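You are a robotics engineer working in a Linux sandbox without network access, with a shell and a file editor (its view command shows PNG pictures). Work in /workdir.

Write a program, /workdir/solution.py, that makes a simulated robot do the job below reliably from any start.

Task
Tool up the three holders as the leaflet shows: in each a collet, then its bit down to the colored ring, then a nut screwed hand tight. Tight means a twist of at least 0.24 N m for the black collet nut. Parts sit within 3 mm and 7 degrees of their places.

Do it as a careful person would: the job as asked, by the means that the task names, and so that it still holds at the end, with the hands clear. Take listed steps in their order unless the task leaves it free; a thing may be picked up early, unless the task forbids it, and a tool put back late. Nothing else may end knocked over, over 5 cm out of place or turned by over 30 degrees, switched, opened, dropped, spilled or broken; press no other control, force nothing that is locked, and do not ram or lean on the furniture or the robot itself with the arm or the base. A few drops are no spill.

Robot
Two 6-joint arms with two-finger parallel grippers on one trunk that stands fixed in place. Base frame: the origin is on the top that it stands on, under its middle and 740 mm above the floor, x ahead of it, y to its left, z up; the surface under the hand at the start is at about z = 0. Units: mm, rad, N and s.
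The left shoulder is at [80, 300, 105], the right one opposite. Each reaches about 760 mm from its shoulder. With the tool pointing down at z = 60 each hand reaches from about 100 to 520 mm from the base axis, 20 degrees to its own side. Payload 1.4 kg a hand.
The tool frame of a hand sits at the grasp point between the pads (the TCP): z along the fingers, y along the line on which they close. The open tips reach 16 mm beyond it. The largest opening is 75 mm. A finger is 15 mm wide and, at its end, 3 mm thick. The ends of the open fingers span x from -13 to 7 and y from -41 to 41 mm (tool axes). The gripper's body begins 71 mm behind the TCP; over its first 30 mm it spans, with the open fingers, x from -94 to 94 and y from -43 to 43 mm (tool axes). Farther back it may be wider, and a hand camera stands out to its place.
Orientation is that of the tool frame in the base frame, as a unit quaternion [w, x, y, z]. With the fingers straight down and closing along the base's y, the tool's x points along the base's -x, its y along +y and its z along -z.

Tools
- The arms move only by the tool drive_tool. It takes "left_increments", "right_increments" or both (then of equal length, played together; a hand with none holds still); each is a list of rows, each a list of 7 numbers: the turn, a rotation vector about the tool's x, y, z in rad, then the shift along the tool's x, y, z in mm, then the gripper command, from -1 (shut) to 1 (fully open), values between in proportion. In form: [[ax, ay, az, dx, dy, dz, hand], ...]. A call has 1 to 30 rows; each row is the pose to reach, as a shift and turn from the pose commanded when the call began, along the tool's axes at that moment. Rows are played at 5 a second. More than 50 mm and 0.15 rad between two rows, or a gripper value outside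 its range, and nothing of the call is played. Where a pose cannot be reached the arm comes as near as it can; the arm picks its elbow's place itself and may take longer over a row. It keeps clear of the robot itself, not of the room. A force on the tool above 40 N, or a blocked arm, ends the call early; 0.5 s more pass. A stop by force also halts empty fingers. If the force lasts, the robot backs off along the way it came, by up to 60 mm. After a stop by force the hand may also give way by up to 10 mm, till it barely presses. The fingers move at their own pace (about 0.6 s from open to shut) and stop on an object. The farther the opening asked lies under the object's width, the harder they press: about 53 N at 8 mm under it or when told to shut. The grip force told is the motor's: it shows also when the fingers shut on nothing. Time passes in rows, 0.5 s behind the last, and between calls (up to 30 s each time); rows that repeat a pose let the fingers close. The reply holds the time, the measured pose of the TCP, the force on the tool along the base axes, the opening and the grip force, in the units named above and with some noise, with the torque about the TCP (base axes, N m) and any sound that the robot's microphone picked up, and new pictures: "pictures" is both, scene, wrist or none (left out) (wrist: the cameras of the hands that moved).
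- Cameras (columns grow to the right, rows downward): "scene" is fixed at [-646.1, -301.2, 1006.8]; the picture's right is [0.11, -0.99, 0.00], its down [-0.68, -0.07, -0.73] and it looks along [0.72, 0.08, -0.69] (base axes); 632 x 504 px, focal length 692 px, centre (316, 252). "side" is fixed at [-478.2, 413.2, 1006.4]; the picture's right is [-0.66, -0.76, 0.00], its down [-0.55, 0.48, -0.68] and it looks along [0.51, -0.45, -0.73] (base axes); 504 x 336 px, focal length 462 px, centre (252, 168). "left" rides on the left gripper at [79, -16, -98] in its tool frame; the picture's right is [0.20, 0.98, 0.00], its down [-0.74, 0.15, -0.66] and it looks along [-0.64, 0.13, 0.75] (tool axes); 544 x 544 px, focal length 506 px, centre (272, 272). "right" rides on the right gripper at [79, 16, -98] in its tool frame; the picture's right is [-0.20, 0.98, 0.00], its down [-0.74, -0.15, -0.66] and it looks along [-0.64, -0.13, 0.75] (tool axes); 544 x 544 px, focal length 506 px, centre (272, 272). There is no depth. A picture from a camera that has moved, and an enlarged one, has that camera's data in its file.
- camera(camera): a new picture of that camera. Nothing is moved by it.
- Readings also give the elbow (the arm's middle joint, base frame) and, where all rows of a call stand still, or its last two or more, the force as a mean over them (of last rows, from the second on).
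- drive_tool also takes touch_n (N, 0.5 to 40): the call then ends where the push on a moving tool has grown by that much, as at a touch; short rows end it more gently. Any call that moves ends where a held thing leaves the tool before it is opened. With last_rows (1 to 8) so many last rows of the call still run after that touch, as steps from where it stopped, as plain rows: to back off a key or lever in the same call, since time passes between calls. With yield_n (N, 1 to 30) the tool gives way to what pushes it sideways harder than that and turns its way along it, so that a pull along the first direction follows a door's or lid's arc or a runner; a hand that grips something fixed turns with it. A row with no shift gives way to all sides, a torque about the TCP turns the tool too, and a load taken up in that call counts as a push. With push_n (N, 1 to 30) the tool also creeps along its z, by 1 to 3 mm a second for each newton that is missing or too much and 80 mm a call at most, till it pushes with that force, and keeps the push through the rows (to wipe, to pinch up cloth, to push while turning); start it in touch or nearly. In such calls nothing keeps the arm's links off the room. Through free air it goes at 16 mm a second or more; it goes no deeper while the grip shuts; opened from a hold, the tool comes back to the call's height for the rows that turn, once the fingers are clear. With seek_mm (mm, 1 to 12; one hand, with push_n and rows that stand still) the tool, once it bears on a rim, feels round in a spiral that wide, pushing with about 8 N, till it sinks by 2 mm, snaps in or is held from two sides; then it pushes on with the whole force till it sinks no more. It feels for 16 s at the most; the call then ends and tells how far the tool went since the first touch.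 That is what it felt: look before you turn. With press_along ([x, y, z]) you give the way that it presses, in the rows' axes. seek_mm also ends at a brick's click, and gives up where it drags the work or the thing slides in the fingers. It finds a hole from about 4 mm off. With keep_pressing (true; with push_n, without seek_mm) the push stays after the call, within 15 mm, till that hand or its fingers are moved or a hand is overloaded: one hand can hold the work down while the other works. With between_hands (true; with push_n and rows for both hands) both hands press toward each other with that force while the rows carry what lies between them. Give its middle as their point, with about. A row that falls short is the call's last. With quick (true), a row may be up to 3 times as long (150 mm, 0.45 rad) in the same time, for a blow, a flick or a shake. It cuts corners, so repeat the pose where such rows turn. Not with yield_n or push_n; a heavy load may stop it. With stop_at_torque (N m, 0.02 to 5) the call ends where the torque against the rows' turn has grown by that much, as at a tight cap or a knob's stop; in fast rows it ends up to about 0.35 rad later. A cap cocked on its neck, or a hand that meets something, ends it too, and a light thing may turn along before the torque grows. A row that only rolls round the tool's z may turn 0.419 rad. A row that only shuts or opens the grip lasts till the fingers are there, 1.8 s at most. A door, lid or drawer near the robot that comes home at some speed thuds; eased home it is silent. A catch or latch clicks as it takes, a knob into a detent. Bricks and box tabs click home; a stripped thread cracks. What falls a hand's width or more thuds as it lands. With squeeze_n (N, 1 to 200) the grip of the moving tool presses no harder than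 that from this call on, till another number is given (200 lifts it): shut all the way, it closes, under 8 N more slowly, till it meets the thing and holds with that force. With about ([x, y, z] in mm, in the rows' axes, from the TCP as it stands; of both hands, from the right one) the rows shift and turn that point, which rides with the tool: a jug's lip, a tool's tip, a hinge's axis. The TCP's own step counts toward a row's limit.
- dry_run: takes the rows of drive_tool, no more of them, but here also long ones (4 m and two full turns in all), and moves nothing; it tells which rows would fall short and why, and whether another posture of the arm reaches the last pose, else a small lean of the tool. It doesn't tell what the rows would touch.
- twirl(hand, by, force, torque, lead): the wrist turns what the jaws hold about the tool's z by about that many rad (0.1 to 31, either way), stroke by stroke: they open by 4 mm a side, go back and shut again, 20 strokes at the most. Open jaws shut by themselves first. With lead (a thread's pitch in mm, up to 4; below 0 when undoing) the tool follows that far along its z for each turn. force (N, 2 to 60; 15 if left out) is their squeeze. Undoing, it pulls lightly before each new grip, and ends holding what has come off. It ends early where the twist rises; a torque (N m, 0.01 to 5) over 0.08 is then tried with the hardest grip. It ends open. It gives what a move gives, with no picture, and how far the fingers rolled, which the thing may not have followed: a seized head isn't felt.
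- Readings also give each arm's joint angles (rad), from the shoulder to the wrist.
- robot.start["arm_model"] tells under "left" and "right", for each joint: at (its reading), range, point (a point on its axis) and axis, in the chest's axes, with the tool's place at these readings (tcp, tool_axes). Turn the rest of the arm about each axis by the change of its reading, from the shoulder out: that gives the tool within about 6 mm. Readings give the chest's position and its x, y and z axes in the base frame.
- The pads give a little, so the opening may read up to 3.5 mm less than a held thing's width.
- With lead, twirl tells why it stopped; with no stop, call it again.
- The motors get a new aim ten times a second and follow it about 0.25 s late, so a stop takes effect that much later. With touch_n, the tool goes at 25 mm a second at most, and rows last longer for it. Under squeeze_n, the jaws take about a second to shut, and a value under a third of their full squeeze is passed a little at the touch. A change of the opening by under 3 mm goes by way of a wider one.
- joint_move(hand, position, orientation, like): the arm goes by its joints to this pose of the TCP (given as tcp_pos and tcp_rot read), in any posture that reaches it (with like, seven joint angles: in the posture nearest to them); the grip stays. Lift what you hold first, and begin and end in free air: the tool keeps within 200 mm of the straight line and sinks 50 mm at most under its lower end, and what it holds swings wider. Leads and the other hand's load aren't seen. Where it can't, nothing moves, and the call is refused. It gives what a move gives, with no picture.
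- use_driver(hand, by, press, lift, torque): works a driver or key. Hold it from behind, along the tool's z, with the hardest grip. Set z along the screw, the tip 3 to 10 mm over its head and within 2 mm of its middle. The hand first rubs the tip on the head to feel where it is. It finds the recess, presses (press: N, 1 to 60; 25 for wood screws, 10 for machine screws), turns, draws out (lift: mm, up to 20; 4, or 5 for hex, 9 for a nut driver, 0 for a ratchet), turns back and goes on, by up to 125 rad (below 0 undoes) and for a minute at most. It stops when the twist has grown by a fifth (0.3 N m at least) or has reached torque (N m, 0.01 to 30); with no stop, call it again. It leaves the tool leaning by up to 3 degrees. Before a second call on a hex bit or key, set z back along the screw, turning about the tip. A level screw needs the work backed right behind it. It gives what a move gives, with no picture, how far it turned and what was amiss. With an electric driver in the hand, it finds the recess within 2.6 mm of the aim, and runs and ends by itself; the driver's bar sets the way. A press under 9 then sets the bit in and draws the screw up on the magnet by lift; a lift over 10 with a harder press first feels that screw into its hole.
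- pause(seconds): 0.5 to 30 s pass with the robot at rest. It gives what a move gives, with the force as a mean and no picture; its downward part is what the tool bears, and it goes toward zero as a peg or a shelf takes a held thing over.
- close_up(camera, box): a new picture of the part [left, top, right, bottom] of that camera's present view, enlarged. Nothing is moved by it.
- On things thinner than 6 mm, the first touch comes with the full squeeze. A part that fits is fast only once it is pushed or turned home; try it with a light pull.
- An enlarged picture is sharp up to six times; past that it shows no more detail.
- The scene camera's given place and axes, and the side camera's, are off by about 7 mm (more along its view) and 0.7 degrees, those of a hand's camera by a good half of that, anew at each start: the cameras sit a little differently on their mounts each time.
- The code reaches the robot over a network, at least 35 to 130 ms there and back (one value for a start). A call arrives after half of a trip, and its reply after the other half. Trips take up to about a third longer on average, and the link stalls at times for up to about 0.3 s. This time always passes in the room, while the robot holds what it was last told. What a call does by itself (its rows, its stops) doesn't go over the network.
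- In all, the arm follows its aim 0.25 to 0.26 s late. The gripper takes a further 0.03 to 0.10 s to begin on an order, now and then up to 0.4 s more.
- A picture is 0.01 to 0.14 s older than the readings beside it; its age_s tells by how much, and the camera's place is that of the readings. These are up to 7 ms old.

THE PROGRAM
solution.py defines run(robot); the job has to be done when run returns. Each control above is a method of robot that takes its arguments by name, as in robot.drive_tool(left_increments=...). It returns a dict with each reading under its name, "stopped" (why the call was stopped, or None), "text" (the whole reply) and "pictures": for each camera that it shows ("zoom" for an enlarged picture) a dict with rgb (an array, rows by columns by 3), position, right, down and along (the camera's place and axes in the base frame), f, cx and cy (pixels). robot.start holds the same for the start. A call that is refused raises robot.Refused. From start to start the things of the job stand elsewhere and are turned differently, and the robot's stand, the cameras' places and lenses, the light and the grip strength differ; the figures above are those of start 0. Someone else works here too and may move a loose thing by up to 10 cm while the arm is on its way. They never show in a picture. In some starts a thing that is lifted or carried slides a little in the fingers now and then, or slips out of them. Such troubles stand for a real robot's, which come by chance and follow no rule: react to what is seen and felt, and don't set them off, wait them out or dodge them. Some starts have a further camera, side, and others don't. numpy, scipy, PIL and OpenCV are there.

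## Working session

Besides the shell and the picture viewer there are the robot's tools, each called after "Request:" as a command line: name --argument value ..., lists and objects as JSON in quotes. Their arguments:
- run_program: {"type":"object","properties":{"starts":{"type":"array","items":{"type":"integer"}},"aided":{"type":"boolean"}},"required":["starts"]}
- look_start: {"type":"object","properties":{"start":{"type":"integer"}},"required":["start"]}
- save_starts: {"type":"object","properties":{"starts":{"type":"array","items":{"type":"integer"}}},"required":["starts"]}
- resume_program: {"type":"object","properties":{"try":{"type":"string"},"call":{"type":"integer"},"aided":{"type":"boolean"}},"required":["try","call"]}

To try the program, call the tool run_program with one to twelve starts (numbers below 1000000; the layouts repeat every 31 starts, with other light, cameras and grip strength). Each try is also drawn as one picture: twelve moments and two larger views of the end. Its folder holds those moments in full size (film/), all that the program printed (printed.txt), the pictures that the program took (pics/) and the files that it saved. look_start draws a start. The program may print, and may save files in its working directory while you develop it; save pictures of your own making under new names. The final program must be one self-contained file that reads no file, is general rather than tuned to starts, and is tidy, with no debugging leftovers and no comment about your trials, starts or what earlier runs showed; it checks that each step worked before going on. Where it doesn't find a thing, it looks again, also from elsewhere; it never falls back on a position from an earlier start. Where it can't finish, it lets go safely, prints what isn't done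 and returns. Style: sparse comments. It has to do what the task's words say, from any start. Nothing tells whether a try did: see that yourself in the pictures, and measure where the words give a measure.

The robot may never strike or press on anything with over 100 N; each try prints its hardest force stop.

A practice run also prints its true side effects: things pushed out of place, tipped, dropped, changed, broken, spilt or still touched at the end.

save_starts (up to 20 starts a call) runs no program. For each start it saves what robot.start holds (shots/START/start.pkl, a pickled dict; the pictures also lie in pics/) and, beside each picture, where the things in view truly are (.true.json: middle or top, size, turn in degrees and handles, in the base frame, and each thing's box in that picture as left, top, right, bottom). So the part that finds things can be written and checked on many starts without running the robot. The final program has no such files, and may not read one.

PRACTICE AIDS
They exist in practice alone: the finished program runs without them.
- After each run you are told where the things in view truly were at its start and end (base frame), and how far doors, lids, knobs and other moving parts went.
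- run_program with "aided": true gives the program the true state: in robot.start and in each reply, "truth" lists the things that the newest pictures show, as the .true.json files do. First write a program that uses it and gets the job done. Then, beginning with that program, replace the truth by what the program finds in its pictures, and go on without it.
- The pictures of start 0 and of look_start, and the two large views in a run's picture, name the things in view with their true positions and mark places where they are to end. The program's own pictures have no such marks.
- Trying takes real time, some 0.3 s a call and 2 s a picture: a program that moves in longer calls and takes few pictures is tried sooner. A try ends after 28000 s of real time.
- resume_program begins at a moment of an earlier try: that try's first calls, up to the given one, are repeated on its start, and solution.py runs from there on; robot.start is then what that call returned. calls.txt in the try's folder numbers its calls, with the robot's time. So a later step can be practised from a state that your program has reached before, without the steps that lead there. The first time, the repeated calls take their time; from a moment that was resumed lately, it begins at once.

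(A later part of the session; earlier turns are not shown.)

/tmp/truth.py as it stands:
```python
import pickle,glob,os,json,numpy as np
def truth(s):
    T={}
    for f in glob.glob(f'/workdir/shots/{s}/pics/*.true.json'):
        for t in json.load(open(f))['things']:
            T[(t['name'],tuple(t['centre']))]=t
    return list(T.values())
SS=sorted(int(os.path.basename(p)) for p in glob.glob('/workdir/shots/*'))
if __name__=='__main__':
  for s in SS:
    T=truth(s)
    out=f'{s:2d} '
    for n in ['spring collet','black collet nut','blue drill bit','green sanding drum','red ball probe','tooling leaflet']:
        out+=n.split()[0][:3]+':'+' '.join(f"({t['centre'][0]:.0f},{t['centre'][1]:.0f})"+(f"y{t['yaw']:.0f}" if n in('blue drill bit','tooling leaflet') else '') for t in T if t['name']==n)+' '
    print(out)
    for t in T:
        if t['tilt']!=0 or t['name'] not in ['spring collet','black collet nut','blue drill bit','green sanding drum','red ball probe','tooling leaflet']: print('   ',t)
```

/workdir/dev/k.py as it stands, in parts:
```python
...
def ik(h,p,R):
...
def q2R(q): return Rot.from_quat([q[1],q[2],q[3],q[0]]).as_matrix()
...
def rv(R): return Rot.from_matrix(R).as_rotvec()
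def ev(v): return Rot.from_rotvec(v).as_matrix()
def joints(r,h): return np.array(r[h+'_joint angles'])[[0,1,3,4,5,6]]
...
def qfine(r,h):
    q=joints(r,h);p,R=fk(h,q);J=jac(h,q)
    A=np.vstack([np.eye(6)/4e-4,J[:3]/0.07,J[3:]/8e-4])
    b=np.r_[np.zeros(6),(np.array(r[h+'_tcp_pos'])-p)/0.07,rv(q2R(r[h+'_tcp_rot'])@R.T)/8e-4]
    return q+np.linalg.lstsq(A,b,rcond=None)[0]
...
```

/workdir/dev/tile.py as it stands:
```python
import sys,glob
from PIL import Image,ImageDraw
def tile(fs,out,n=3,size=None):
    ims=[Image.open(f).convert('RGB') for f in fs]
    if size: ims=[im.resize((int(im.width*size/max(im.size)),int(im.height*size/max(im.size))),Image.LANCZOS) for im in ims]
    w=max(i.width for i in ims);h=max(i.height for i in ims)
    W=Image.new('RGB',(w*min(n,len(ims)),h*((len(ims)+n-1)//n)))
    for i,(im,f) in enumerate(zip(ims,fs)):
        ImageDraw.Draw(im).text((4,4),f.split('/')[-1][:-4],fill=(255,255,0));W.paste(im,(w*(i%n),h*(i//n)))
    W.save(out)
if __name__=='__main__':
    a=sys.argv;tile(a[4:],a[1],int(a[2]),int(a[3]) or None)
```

View /workdir/v/a.png

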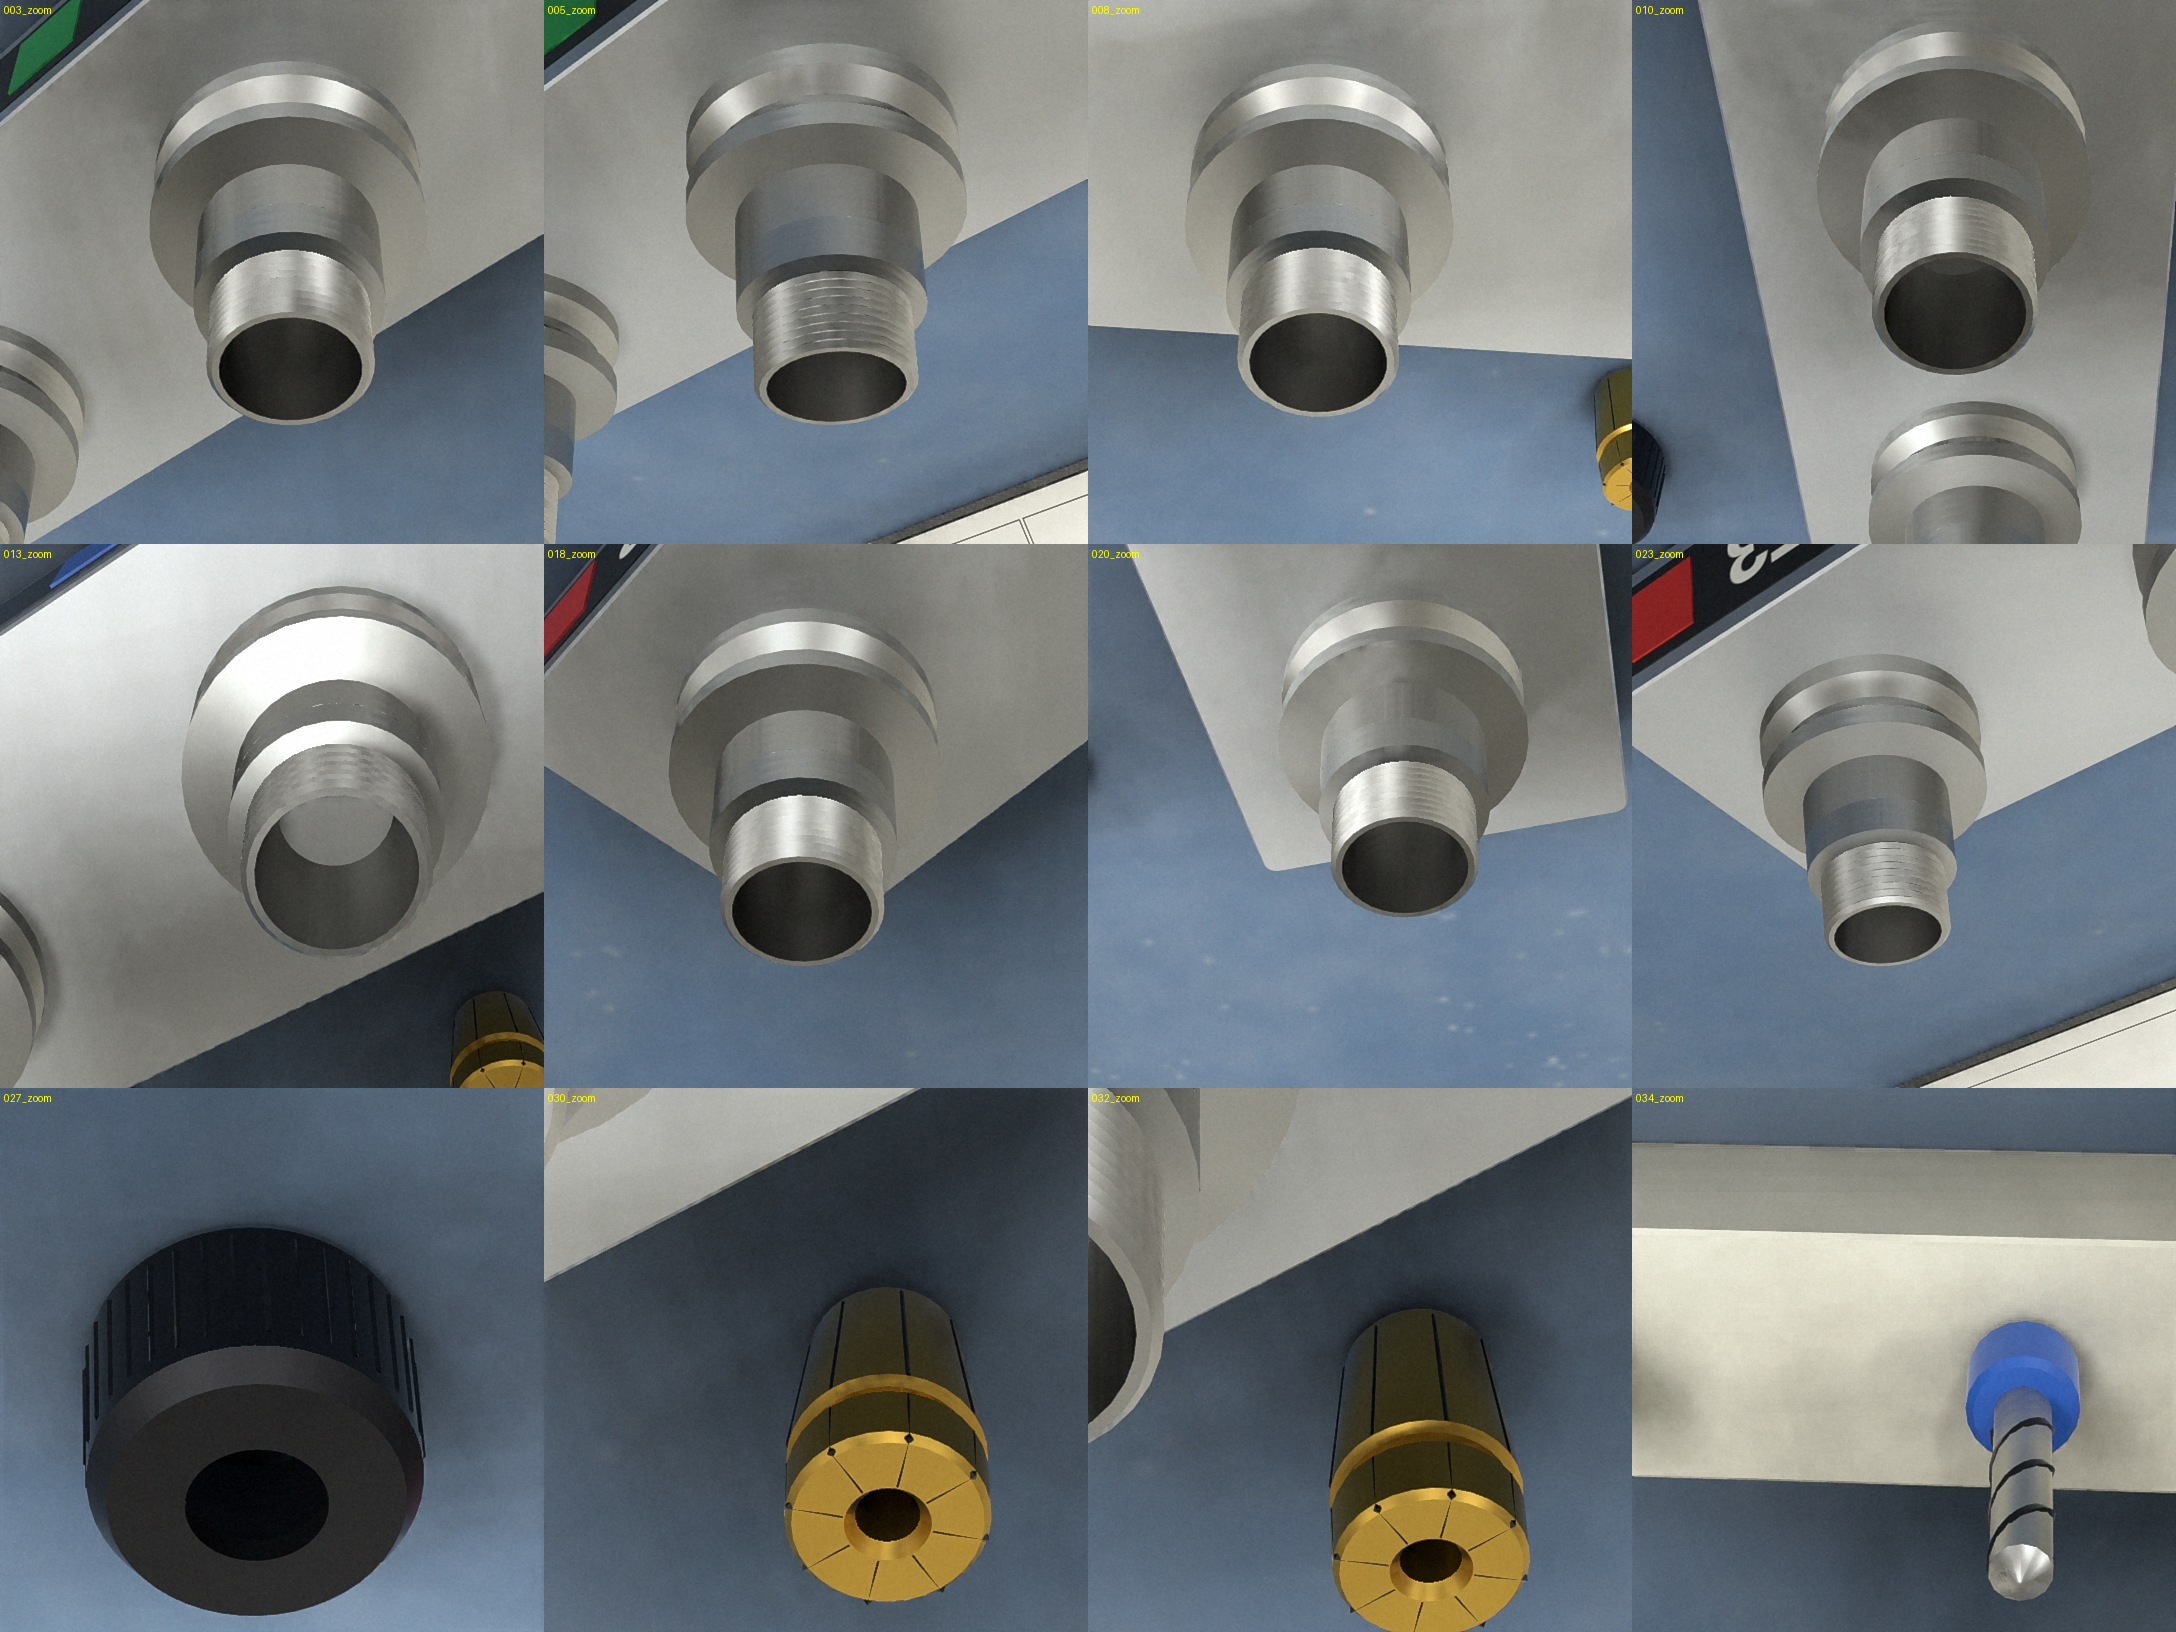

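View /workdir/v/b.png

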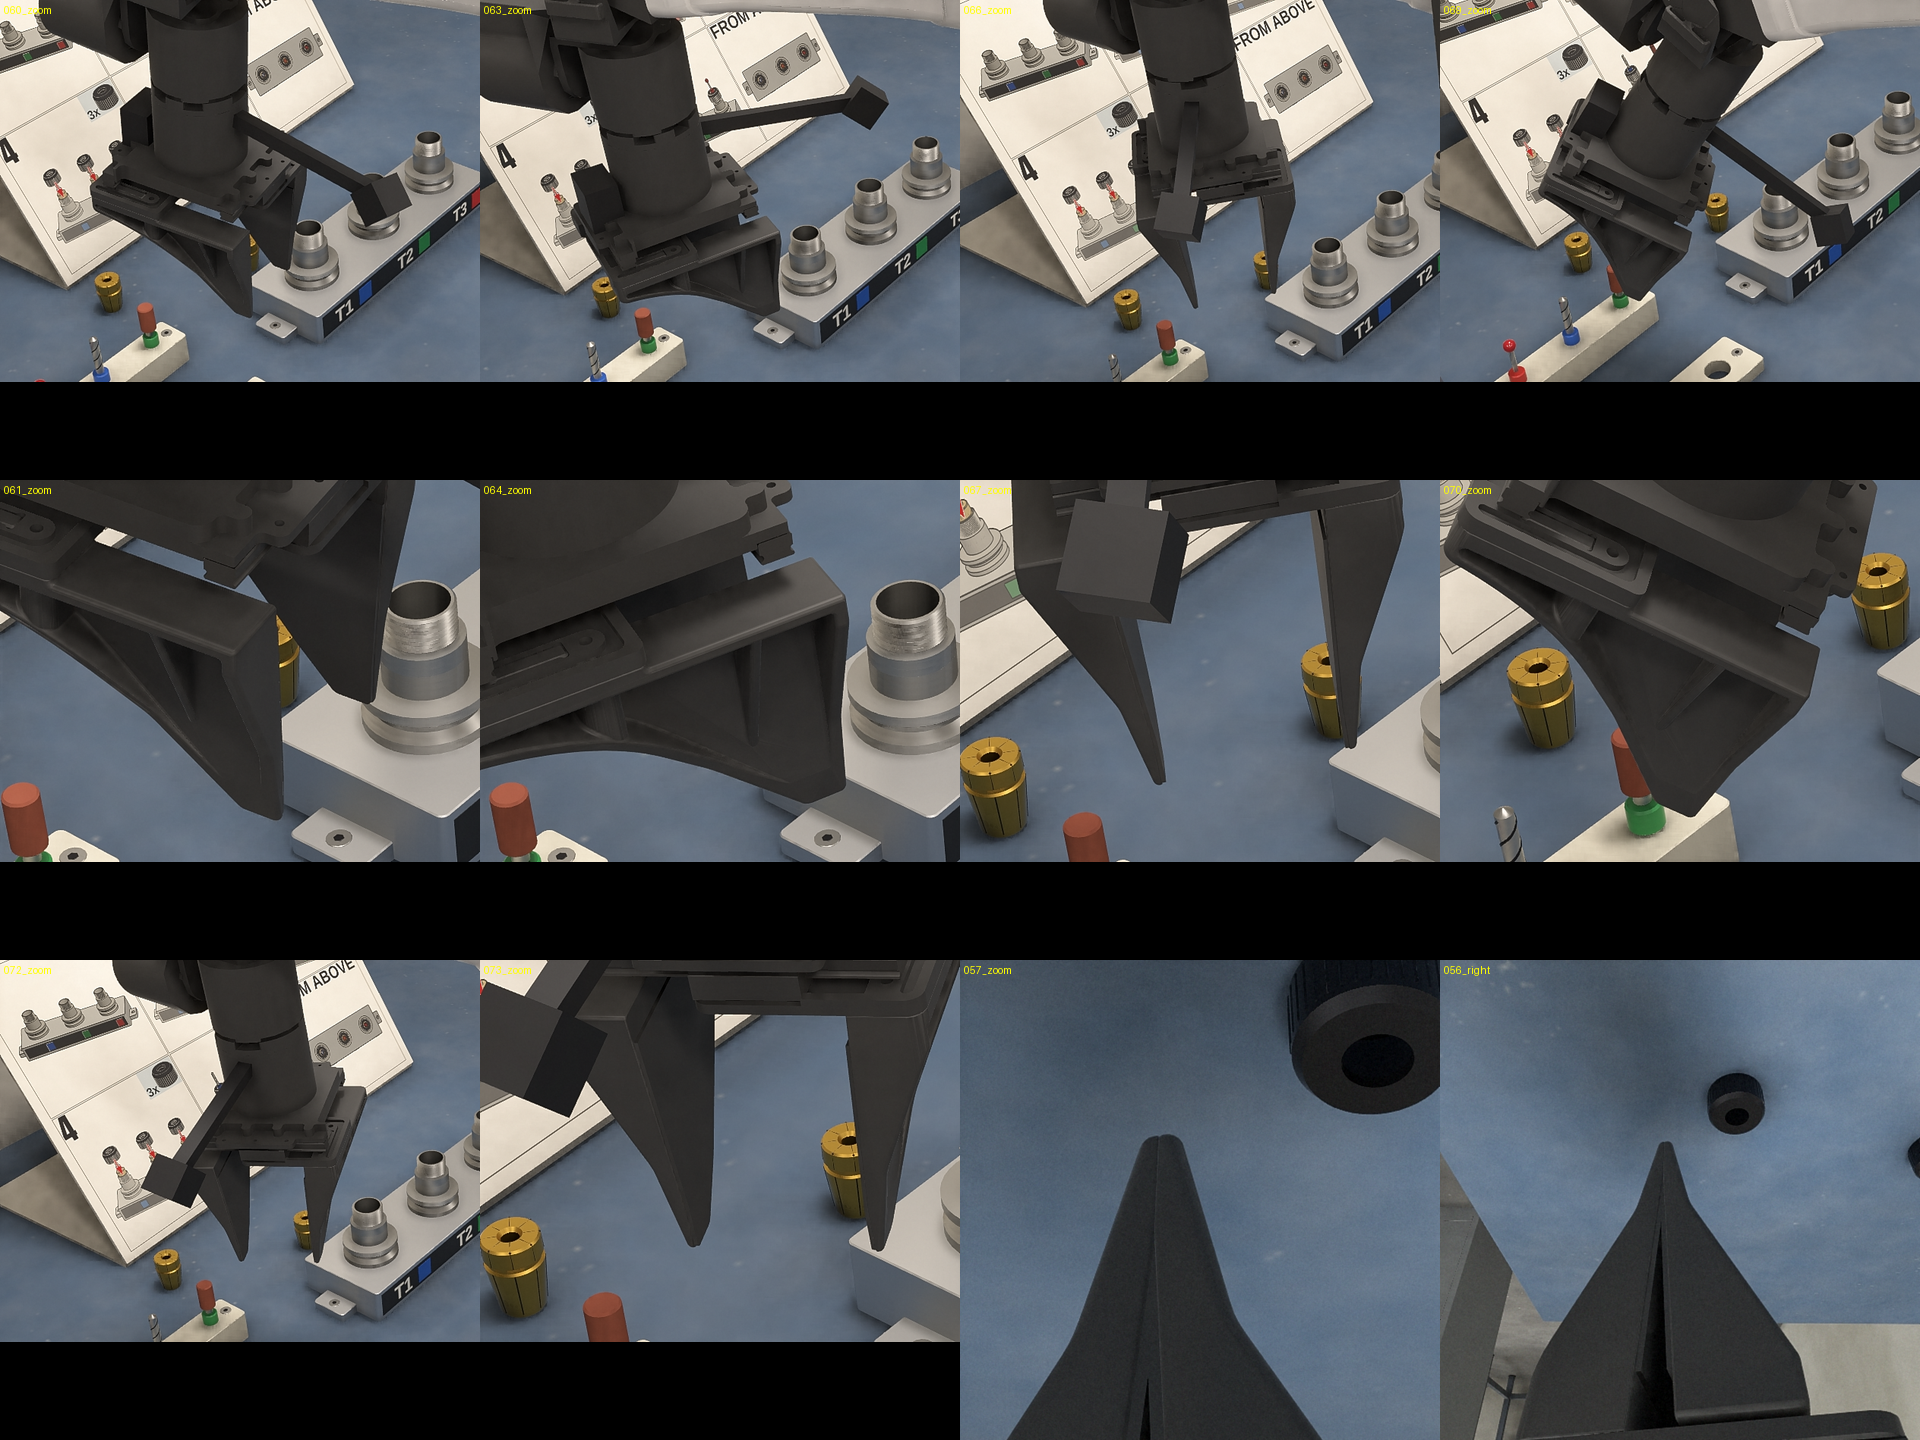

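```bash
cd /workdir/runs/009_start1/pics; python3 - <<'E'
import cv2,numpy as np
ims=[]
for n in ['049','052','054']:
    im=cv2.imread(f'{n}_right.png').astype(float);ims.append((np.clip(im/160,0,1)**0.6*255).astype(np.uint8))
ims+=[cv2.imread(f'{n}_right.png') for n in ['002','033','040']]
cv2.imwrite('/workdir/v/a.png',np.vstack([np.hstack(ims[:3]),np.hstack(ims[3:])]))
E
python3 /workdir/dev/tile.py /workdir/v/b.png 3 0 0{37,44,46}_zoom.png
```

```text
(no output)
```

View /workdir/v/a.png

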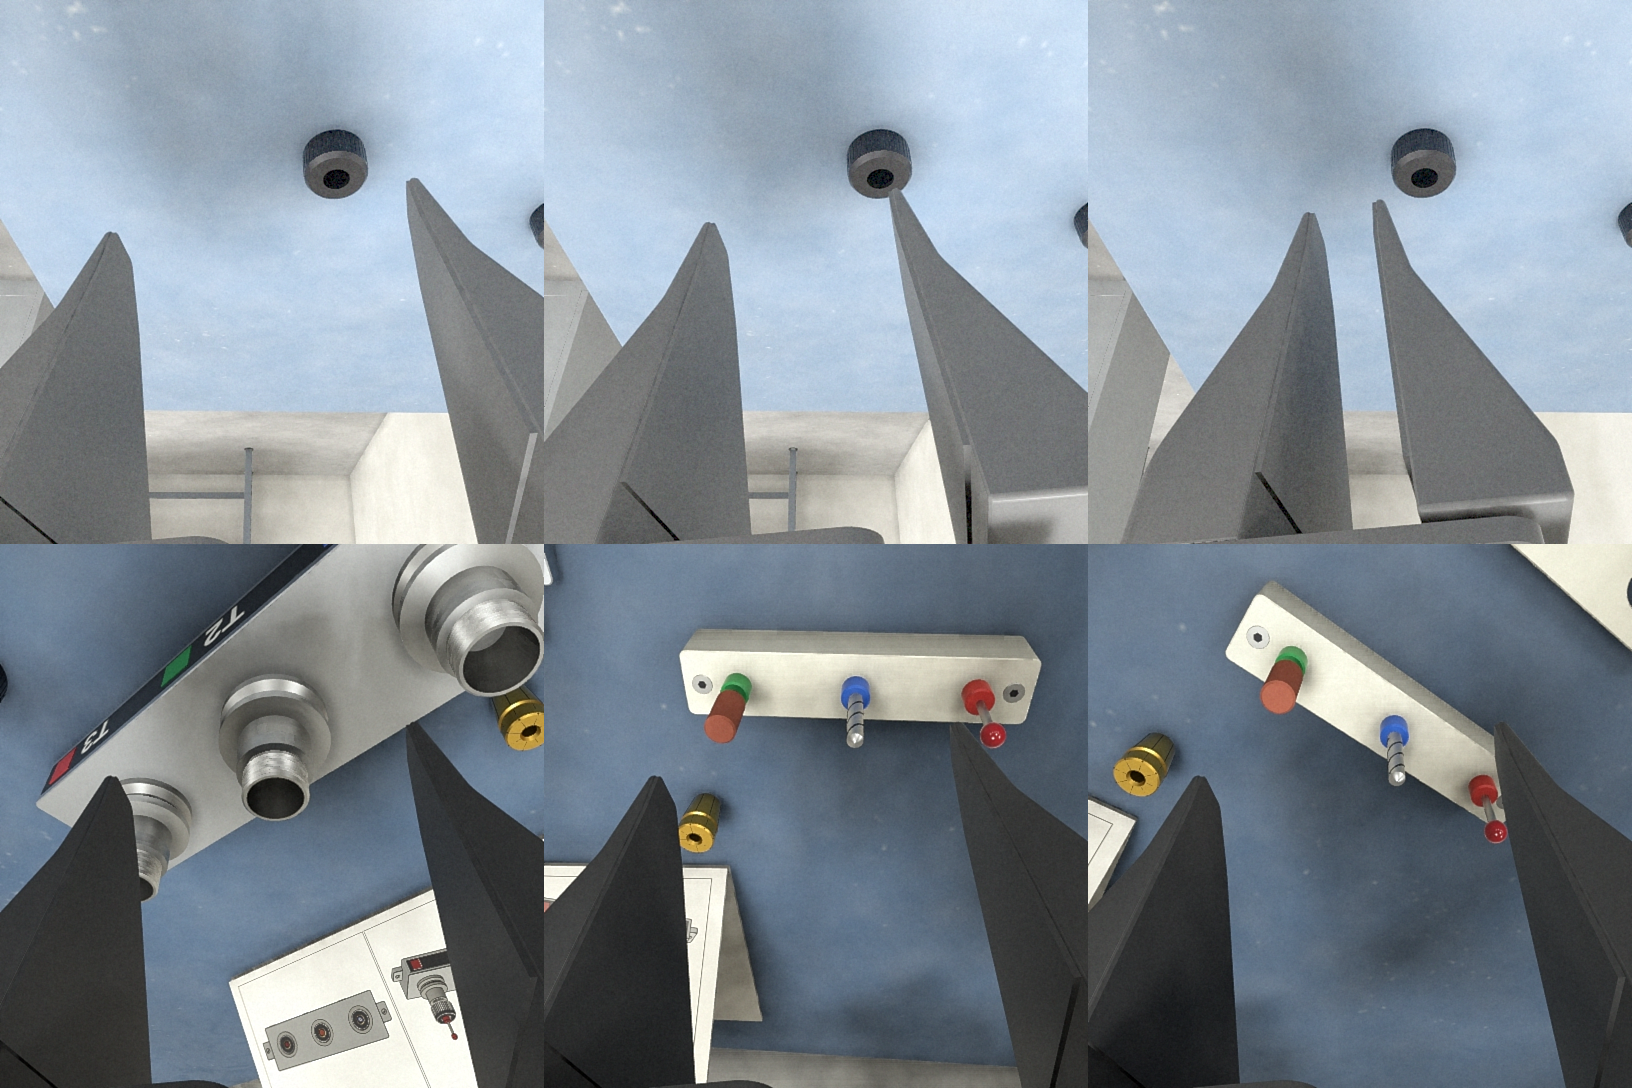

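View /workdir/v/b.png

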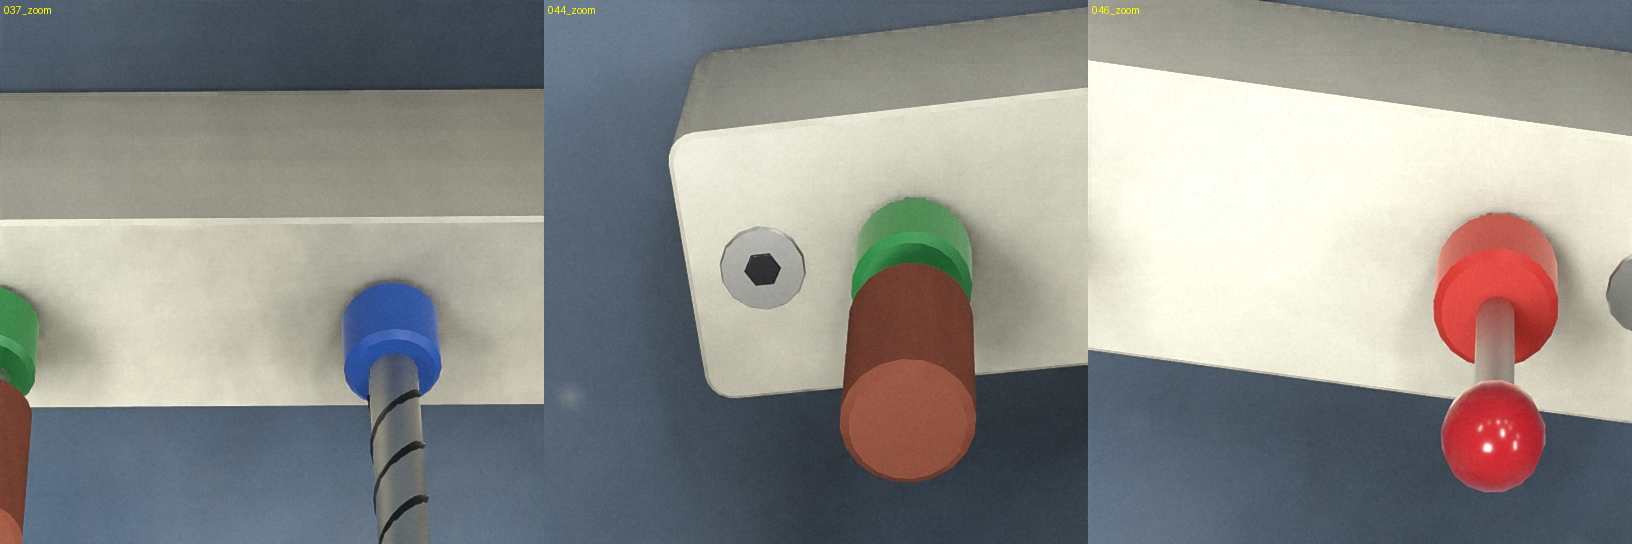

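```bash
cd /workdir; cat > dev/eng.py <<'E'
import sys; sys.path[:0]=['/workdir/dev']
from k import *
from scipy.optimize import least_squares
from scipy.sparse import lil_matrix
class Cam:
    def __init__(s,P):
        s.rgb=P['rgb'];s.f,s.c=P['f'],np.array([P['cx'],P['cy']]);s.p=np.array(P['position'],float)
        U,_,V=np.linalg.svd(np.array([P['right'],P['down'],P['along']],float).T);s.R=U@V
        s.img=cv2.GaussianBlur(np.sqrt(s.rgb.astype(np.float32)+8),(0,0),0.9)
    def px(s,X,p=None,R=None):
        Y=(X-(s.p if p is None else p))@(s.R if R is None else R);return s.c+s.f*Y[...,:2]/np.maximum(Y[...,2:],1)
def sample(img,uv):
    return cv2.remap(img,(uv[...,0]-0.5).astype(np.float32),(uv[...,1]-0.5).astype(np.float32),cv2.INTER_LINEAR,borderMode=cv2.BORDER_REPLICATE)
def search(img,uv,n,rng):
    t=np.arange(-rng-1,rng+1.01,0.5);tg=n[:,::-1]*[1,-1]
    pr=sum(sample(img,uv[:,None]+t[None,:,None]*n[:,None]+k*tg[:,None]) for k in(-1.5,0,1.5))/3
    g=np.linalg.norm(pr[:,2:]-pr[:,:-2],axis=2);t=t[1:-1]
    pk=(g[:,1:-1]>=g[:,:-2])&(g[:,1:-1]>g[:,2:])
    sc=np.where(pk,np.minimum(g[:,1:-1],1.5+0.1*g[:,1:-1])*np.exp(-0.5*(t[1:-1]/(0.7*rng))**2),0)
    i=sc.argmax(1)+1;k=np.arange(len(uv));a,b,c=g[k,i-1],g[k,i],g[k,i+1]
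    return t[i]+0.25*(a-c)/np.minimum(a-2*b+c,-1e-6),np.where(sc.max(1)>0,b,0)
def inside_lathe(prof,c,X,eps=0.15):
    r=np.hypot(X[...,0]-c[0],X[...,1]-c[1]);z=X[...,2]-c[2]
    m=np.zeros((1500,300),np.uint8);P=np.array(prof,float);P[P[:,0]==0,0]=-1
    cv2.fillPoly(m,[np.round((P+[0,5])*10*16).astype(np.int32)],1,shift=4);m=cv2.erode(m,np.ones((5,5),np.uint8))
    return m[np.clip(((z+5)*10+.5).astype(int),0,1499),np.clip((r*10+.5).astype(int),0,299)]>0
def circle(c,r,z,n=48):
    a=np.arange(n)*2*np.pi/n;return np.c_[c[0]+r*np.cos(a),c[1]+r*np.sin(a),np.full(n,c[2]+z)],np.c_[-np.sin(a),np.cos(a),0*a]
def line(a,b,n):
    a,b=np.array(a,float),np.array(b,float);t=(np.arange(n)+.5)/n;return a+t[:,None]*(b-a),np.tile((b-a)/np.linalg.norm(b-a),(n,1))
def sides(c,p0,p1,eye,n=8):
    e=eye-c;k=(p1[0]-p0[0])/(p1[1]-p0[1]);d=math.hypot(e[0],e[1]);b=math.acos(np.clip((p0[0]+k*(e[2]-p0[1]))/d,-1,1));out=[]
    for s in(-1,1):
        a=math.atan2(e[1],e[0])+s*b;u=np.array([math.cos(a),math.sin(a),0])
        out.append(line(c+u*p0[0]+[0,0,p0[1]],c+u*p1[0]+[0,0,p1[1]],n))
    return out
def marches(X,eye):
    d=eye-X;d/=np.linalg.norm(d,axis=1)[:,None];return X[:,None]+d[:,None]*np.geomspace(.35,110,46)[None,:,None]
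def draw(cam,uv,good=None,scale=1):
    im=cv2.resize(cam.rgb,None,fx=scale,fy=scale,interpolation=cv2.INTER_CUBIC)
    for i,p in enumerate(uv): cv2.circle(im,tuple(np.round((p*scale-.5)*16).astype(int)),14,(0,255,0) if good is None or good[i] else (255,0,255),-1,cv2.LINE_AA,4)
    return im
E
cat > /tmp/t.py <<'E'
import sys; sys.path[:0]=['/workdir/dev']
from eng import *
L=pickle.load(open('/workdir/runs/009_start1/log.pkl','rb'))
for i,l in enumerate(L):
    if 'pictures' in l['r']:
        for k,P in l['r']['pictures'].items():
            if i<12 or k=='zoom' and i>47: print(i,l['tag'],k,P['position'],P['f'],P['cx'],P['cy'],P['along'])
F=[l for l in L if l['tag']=='finger']
for l in F:
    r=l['r'];P=r['pictures']['right'];R=q2R(r['right_tcp_rot']);print(r['right_finger_gap'],R.T@(P['position']-r['right_tcp_pos']),(R.T@np.array([P['right'],P['down'],P['along']]).T).T.ravel())
E
python3 /tmp/t.py; cat runs/009_start1/pics/002_right.json runs/009_start1/pics/003_zoom.json
```

```text
0 start scene [-400.6 -134.5  635.5] 661.6 316.0 252.0 [ 0.816 -0.153 -0.557]
0 start right [ 322.3 -278.4  220.6] 505.9 272.0 272.0 [ 0.635 -0.122 -0.762]
0 start left [310.5 206.8 224.5] 505.9 272.0 272.0 [ 0.64   0.112 -0.76 ]
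0 start side [235.  397.8 830.8] 312.2 252.0 168.0 [ 0.071 -0.623 -0.779]
2 look right [ 281.6 -232.9  212.8] 505.9 272.0 272.0 [ 0.751  0.063 -0.657]
3 zoom zoom [ 281.6 -232.9  212.8] 1251.1 281.9 412.9 [ 0.751  0.063 -0.657]
4 look right [ 247.4 -241.6  175.6] 505.9 272.0 272.0 [ 0.893  0.099 -0.438]
5 zoom zoom [ 247.5 -241.6  175.1] 1251.1 279.4 415.4 [ 0.893  0.099 -0.438]
6 look right [ 322.5 -327.2  216.7] 505.9 272.0 272.0 [ 0.514  0.582 -0.63 ]
7 zoom zoom [ 322.6 -327.2  216.7] 1251.1 259.6 442.6 [ 0.514  0.583 -0.63 ]
8 look right [ 333.3 -130.   231. ] 505.9 272.0 272.0 [ 0.47  -0.535 -0.701]
9 zoom zoom [ 333.4 -130.   231. ] 1251.1 294.3 459.9 [ 0.47  -0.536 -0.701]
10 look right [ 281.  -182.1  232.6] 505.9 272.0 272.0 [ 0.661  0.126 -0.74 ]
11 zoom zoom [ 281.  -182.2  232.7] 1251.1 225.0 665.2 [ 0.661  0.127 -0.739]
50 zoom zoom [-400.6 -134.5  635.5] 1515.6 579.5 231.4 [ 0.816 -0.153 -0.557]
51 zoom zoom [-400.6 -134.5  635.5] 3704.8 976.8 -11.2 [ 0.816 -0.153 -0.557]
53 zoom zoom [-400.6 -134.5  635.5] 1515.6 602.4 238.3 [ 0.816 -0.153 -0.557]
54 zoom zoom [-400.6 -134.5  635.5] 3704.8 988.0 -11.2 [ 0.816 -0.153 -0.557]
56 zoom zoom [-400.6 -134.5  635.5] 1515.6 657.3 254.3 [ 0.816 -0.153 -0.557]
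57 zoom zoom [-400.6 -134.5  635.5] 3704.8 1111.2 28.0 [ 0.816 -0.153 -0.557]
59 zoom zoom [-400.6 -134.5  635.5] 1515.6 618.4 178.7 [ 0.816 -0.153 -0.557]
60 zoom zoom [-400.6 -134.5  635.5] 3704.8 1200.8 -89.6 [ 0.816 -0.153 -0.557]
62 zoom zoom [-400.6 -134.5  635.5] 1515.6 657.3 254.3 [ 0.816 -0.153 -0.557]
63 zoom zoom [-400.6 -134.5  635.5] 3704.8 1111.2 28.0 [ 0.816 -0.153 -0.557]
74.9 [ 78.444  15.728 -96.823] [-0.201  0.98  -0.001 -0.738 -0.153 -0.657 -0.644 -0.131  0.754]
60.1 [ 78.444  15.728 -96.823] [-0.202  0.98  -0.001 -0.738 -0.153 -0.657 -0.643 -0.131  0.754]
45.0 [ 78.498  15.811 -96.84 ] [-0.202  0.979 -0.002 -0.738 -0.153 -0.657 -0.644 -0.131  0.754]
29.9 [ 78.498  15.811 -96.84 ] [-0.202  0.979 -0.002 -0.738 -0.153 -0.657 -0.644 -0.131  0.754]
15.1 [ 78.498  15.811 -96.84 ] [-0.202  0.979 -0.002 -0.738 -0.154 -0.657 -0.644 -0.131  0.754]
0.0 [ 78.354  15.886 -97.019] [-0.202  0.979 -0.001 -0.739 -0.153 -0.656 -0.643 -0.132  0.755]
{"position": [281.6, -232.9, 212.8], "right": [-0.0435, 0.998, 0.046], "down": [0.659, -0.0059, 0.7521], "along": [0.7508, 0.063, -0.6574], "f": 505.9, "cx": 272.0, "cy": 272.0, "age_s": 0.054}{"position": [281.6, -232.9, 212.8], "right": [-0.0435, 0.998, 0.046], "down": [0.659, -0.0058, 0.7521], "along": [0.7508, 0.0631, -0.6574], "f": 1251.1, "cx": 281.9, "cy": 412.9, "age_s": 0.024}
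```

```bash
cd /workdir; cat > /tmp/t.py <<'E'
import sys; sys.path[:0]=['/workdir/dev','/tmp']
from eng import *
from truth import SS
out={'left':[],'right':[]}
for s in SS:
  r=pickle.load(open(f'/workdir/shots/{s}/start.pkl','rb'))
  for h in out:
    C=Cam(r['pictures'][h]);R=q2R(r[h+'_tcp_rot']);out[h].append(np.r_[R.T@(C.p-r[h+'_tcp_pos']),np.degrees(rv(R.T@C.R))])
for h in out:
    a=np.array(out[h]);print(a[:8]);print(h,a.mean(0),a.std(0))
E
python3 /tmp/t.py
```

```text
[[ 78.378 -15.764 -98.122 -34.319 -27.959  74.683]
 [ 78.578 -15.497 -98.146 -34.309 -28.009  74.657]
 [ 78.272 -16.968 -98.081 -34.347 -28.02   74.618]
 [ 79.659 -16.134 -97.906 -34.445 -28.009  74.554]
 [ 78.573 -16.61  -98.438 -34.313 -27.949  74.711]
 [ 78.076 -15.947 -98.225 -34.191 -27.965  74.82 ]
 [ 79.218 -15.424 -97.705 -34.444 -28.035  74.697]
 [ 77.819 -16.229 -98.116 -34.258 -27.884  74.731]]
left [ 78.558 -16.279 -98.11  -34.35  -27.981  74.687] [0.522 0.504 0.17  0.08  0.084 0.066]
[[ 78.281  15.889 -97.042 -29.392 -36.234  96.764]
 [ 77.796  15.52  -96.756 -29.471 -36.214  96.831]
 [ 79.413  16.714 -97.175 -29.365 -36.255  96.795]
 [ 78.121  17.312 -96.724 -29.499 -36.25   96.657]
 [ 78.844  16.579 -97.483 -29.499 -36.189  96.879]
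 [ 78.691  15.882 -97.326 -29.365 -36.279  96.89 ]
 [ 78.029  16.324 -96.879 -29.61  -36.339  96.769]
 [ 79.006  15.216 -96.994 -29.366 -36.094  96.824]]
right [ 78.628  16.217 -97.137 -29.478 -36.243  96.799] [0.475 0.588 0.227 0.08  0.081 0.059]
```

```bash
cd /workdir; cat > /tmp/t.py <<'E'
import sys; sys.path[:0]=['/workdir/dev','/tmp']
from eng import *
L=pickle.load(open('/workdir/runs/009_start1/log.pkl','rb'))
cp=np.array([78.6,16.25,-97.1]);cR=ev(np.radians([-29.478,-36.243,96.799]))
for l in L:
    r=l['r']
    if 'right' in r.get('pictures',{}) and 'right_tcp_pos' in r:
        C=Cam(r['pictures']['right']);R=q2R(r['right_tcp_rot']);Rt=C.R@cR.T;q=ik('right',C.p-Rt@cp,Rt)
        print(R.T@(C.p-r['right_tcp_pos']),np.degrees(rv(R.T@C.R@cR.T)),(q-joints(r,'right'))*1e3,(qfine(r,'right')-joints(r,'right'))*1e3)
print(r['pictures']['zoom']['along'].tolist())
E
python3 /tmp/t.py
```

```text
[ 77.796  15.52  -96.756] [-0.025  0.023  0.02 ] [-1.766  1.41  -0.638 -1.035  0.273 -1.507] [ 0.069 -0.339  0.45   0.482  0.12  -0.006]
[ 78.265  15.534 -96.916] [-0.08   0.025 -0.065] [-2.551  1.34  -0.61  -0.606  0.299 -2.559] [-0.931  0.057  0.105 -0.046  0.726 -0.056]
[ 78.732  15.507 -96.943] [-0.035 -0.068 -0.135] [-0.91  -1.367  0.816 -1.234 -0.993 -2.154] [ 0.472 -0.481 -0.299  0.116 -0.298  0.378]
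[ 78.985  15.461 -96.976] [-0.042  0.064 -0.042] [-1.93   2.207 -0.51  -0.029 -1.071 -2.697] [ 0.37   0.49   0.243 -0.226 -0.425  0.102]
[ 77.961  16.556 -96.727] [ 0.032 -0.068 -0.006] [-1.821  2.247 -1.917 -0.968 -0.151 -3.462] [-0.417  0.091  0.115 -0.029  0.066 -0.444]
[ 78.343  15.508 -96.98 ] [ 0.089  0.005 -0.095] [-2.843  1.005  0.157 -1.448 -0.244 -3.56 ] [-0.72   0.574  0.236 -0.387 -0.088 -0.021]
[ 79.531  16.217 -96.974] [ 0.086  0.008 -0.101] [-2.602 -0.585  2.394 -0.597  0.707 -3.891] [-0.36   0.636  0.249  0.066  0.118 -0.038]
[ 78.187  15.688 -96.728] [ 0.002 -0.095 -0.006] [-1.268  3.068 -3.389 -0.976 -1.039 -2.902] [ 0.254  0.579 -0.466 -0.743 -0.143 -0.267]
[ 78.085  16.337 -96.872] [-0.13  -0.095  0.042] [-1.676  2.646 -4.124  0.271  0.047 -0.608] [-0.493  0.208 -0.385 -0.247  0.143  0.061]
[ 78.911  15.788 -96.928] [ 0.016 -0.022 -0.051] [-1.641  0.003 -0.265 -0.219 -1.212 -3.347] [ 0.022 -0.39  -0.598 -0.139 -0.034 -0.214]
[ 77.958  15.873 -96.811] [ 0.042 -0.005 -0.101] [-0.924  2.38  -1.873  0.112  0.128 -2.375] [-0.296  0.035  0.45   0.383  0.013 -0.031]
[ 78.493  15.818 -96.473] [ 0.078 -0.006 -0.057] [-2.202  1.913  0.838 -2.402 -1.444 -2.018] [-0.229  0.433  0.062 -0.252 -0.292  0.128]
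[ 78.671  15.671 -96.895] [ 0.07  -0.089  0.022] [-0.949  0.028  0.363 -0.715 -0.622 -2.599] [ 0.77   0.218 -0.055 -0.026 -0.496 -0.211]
[ 78.608  15.685 -97.011] [-0.093  0.005  0.024] [-1.977 -0.944  0.693 -0.941 -1.066 -2.126] [-0.148 -0.441 -0.292 -0.019  0.34  -0.195]
[ 78.799  15.285 -97.048] [-0.034  0.024 -0.15 ] [-0.918 -1.141  1.931 -0.555 -0.581 -2.183] [ 0.598 -0.121  0.073  0.13  -0.359  0.486]
[ 79.082  15.555 -97.097] [-0.016 -0.021 -0.001] [-2.595 -1.467  3.277 -1.395 -0.797 -2.475] [-0.222  0.656  0.379 -0.186  0.152 -0.066]
[ 78.628  15.462 -96.713] [ 0.121 -0.011  0.014] [-2.661 -1.825  4.473 -2.318  0.099 -2.675] [-0.474  0.256 -0.058 -0.355 -0.091 -0.184]
[ 79.142  15.705 -96.832] [-0.012  0.02  -0.142] [-1.224 -1.427  3.327 -2.329  0.209 -3.55 ] [-0.063  0.129 -0.202 -0.382  0.055 -0.009]
[ 78.563  15.631 -97.059] [ 0.039  0.11  -0.   ] [-2.053 -1.411  2.501 -1.109  0.413 -1.812] [-0.38  -0.334  0.113  0.057  0.121 -0.071]
[ 78.996  15.502 -96.879] [-0.045  0.03  -0.009] [-1.357 -1.33   4.937 -2.575  0.061 -1.865] [ 0.131  0.74   0.219 -0.331  0.154 -0.033]
[ 78.444  15.728 -96.823] [-0.089 -0.059 -0.069] [-0.52   1.419 -1.318 -1.058 -0.523 -0.917] [ 0.209  0.289 -0.294 -0.446  0.093  0.241]
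[ 78.444  15.728 -96.823] [-0.104 -0.041 -0.059] [-0.624  1.722 -0.044 -0.324 -0.807 -0.827] [0.207 0.688 0.572 0.218 0.09  0.242]
[ 78.498  15.811 -96.84 ] [-0.109 -0.058 -0.049] [-0.547  1.972 -0.893 -2.014 -0.882 -0.588] [ 0.165  0.987 -0.317 -0.989  0.105  0.227]
[ 78.498  15.811 -96.84 ] [-0.114 -0.078 -0.036] [-0.691  0.341  0.472 -2.104 -1.004 -0.511] [ 0.12   0.311 -0.089 -0.299  0.123  0.216]
[ 78.498  15.811 -96.84 ] [-0.12  -0.097 -0.025] [-0.833  0.826 -0.724 -1.719 -1.156 -0.455] [ 0.077  0.295 -0.357 -0.501  0.139  0.2  ]
[ 78.354  15.886 -97.019] [-0.094  0.009 -0.041] [-1.168  0.928 -1.37  -1.497 -1.279 -0.385] [-0.28   0.15  -0.56  -0.848  0.127  0.237]
[0.8163, -0.1532, -0.5569]
```

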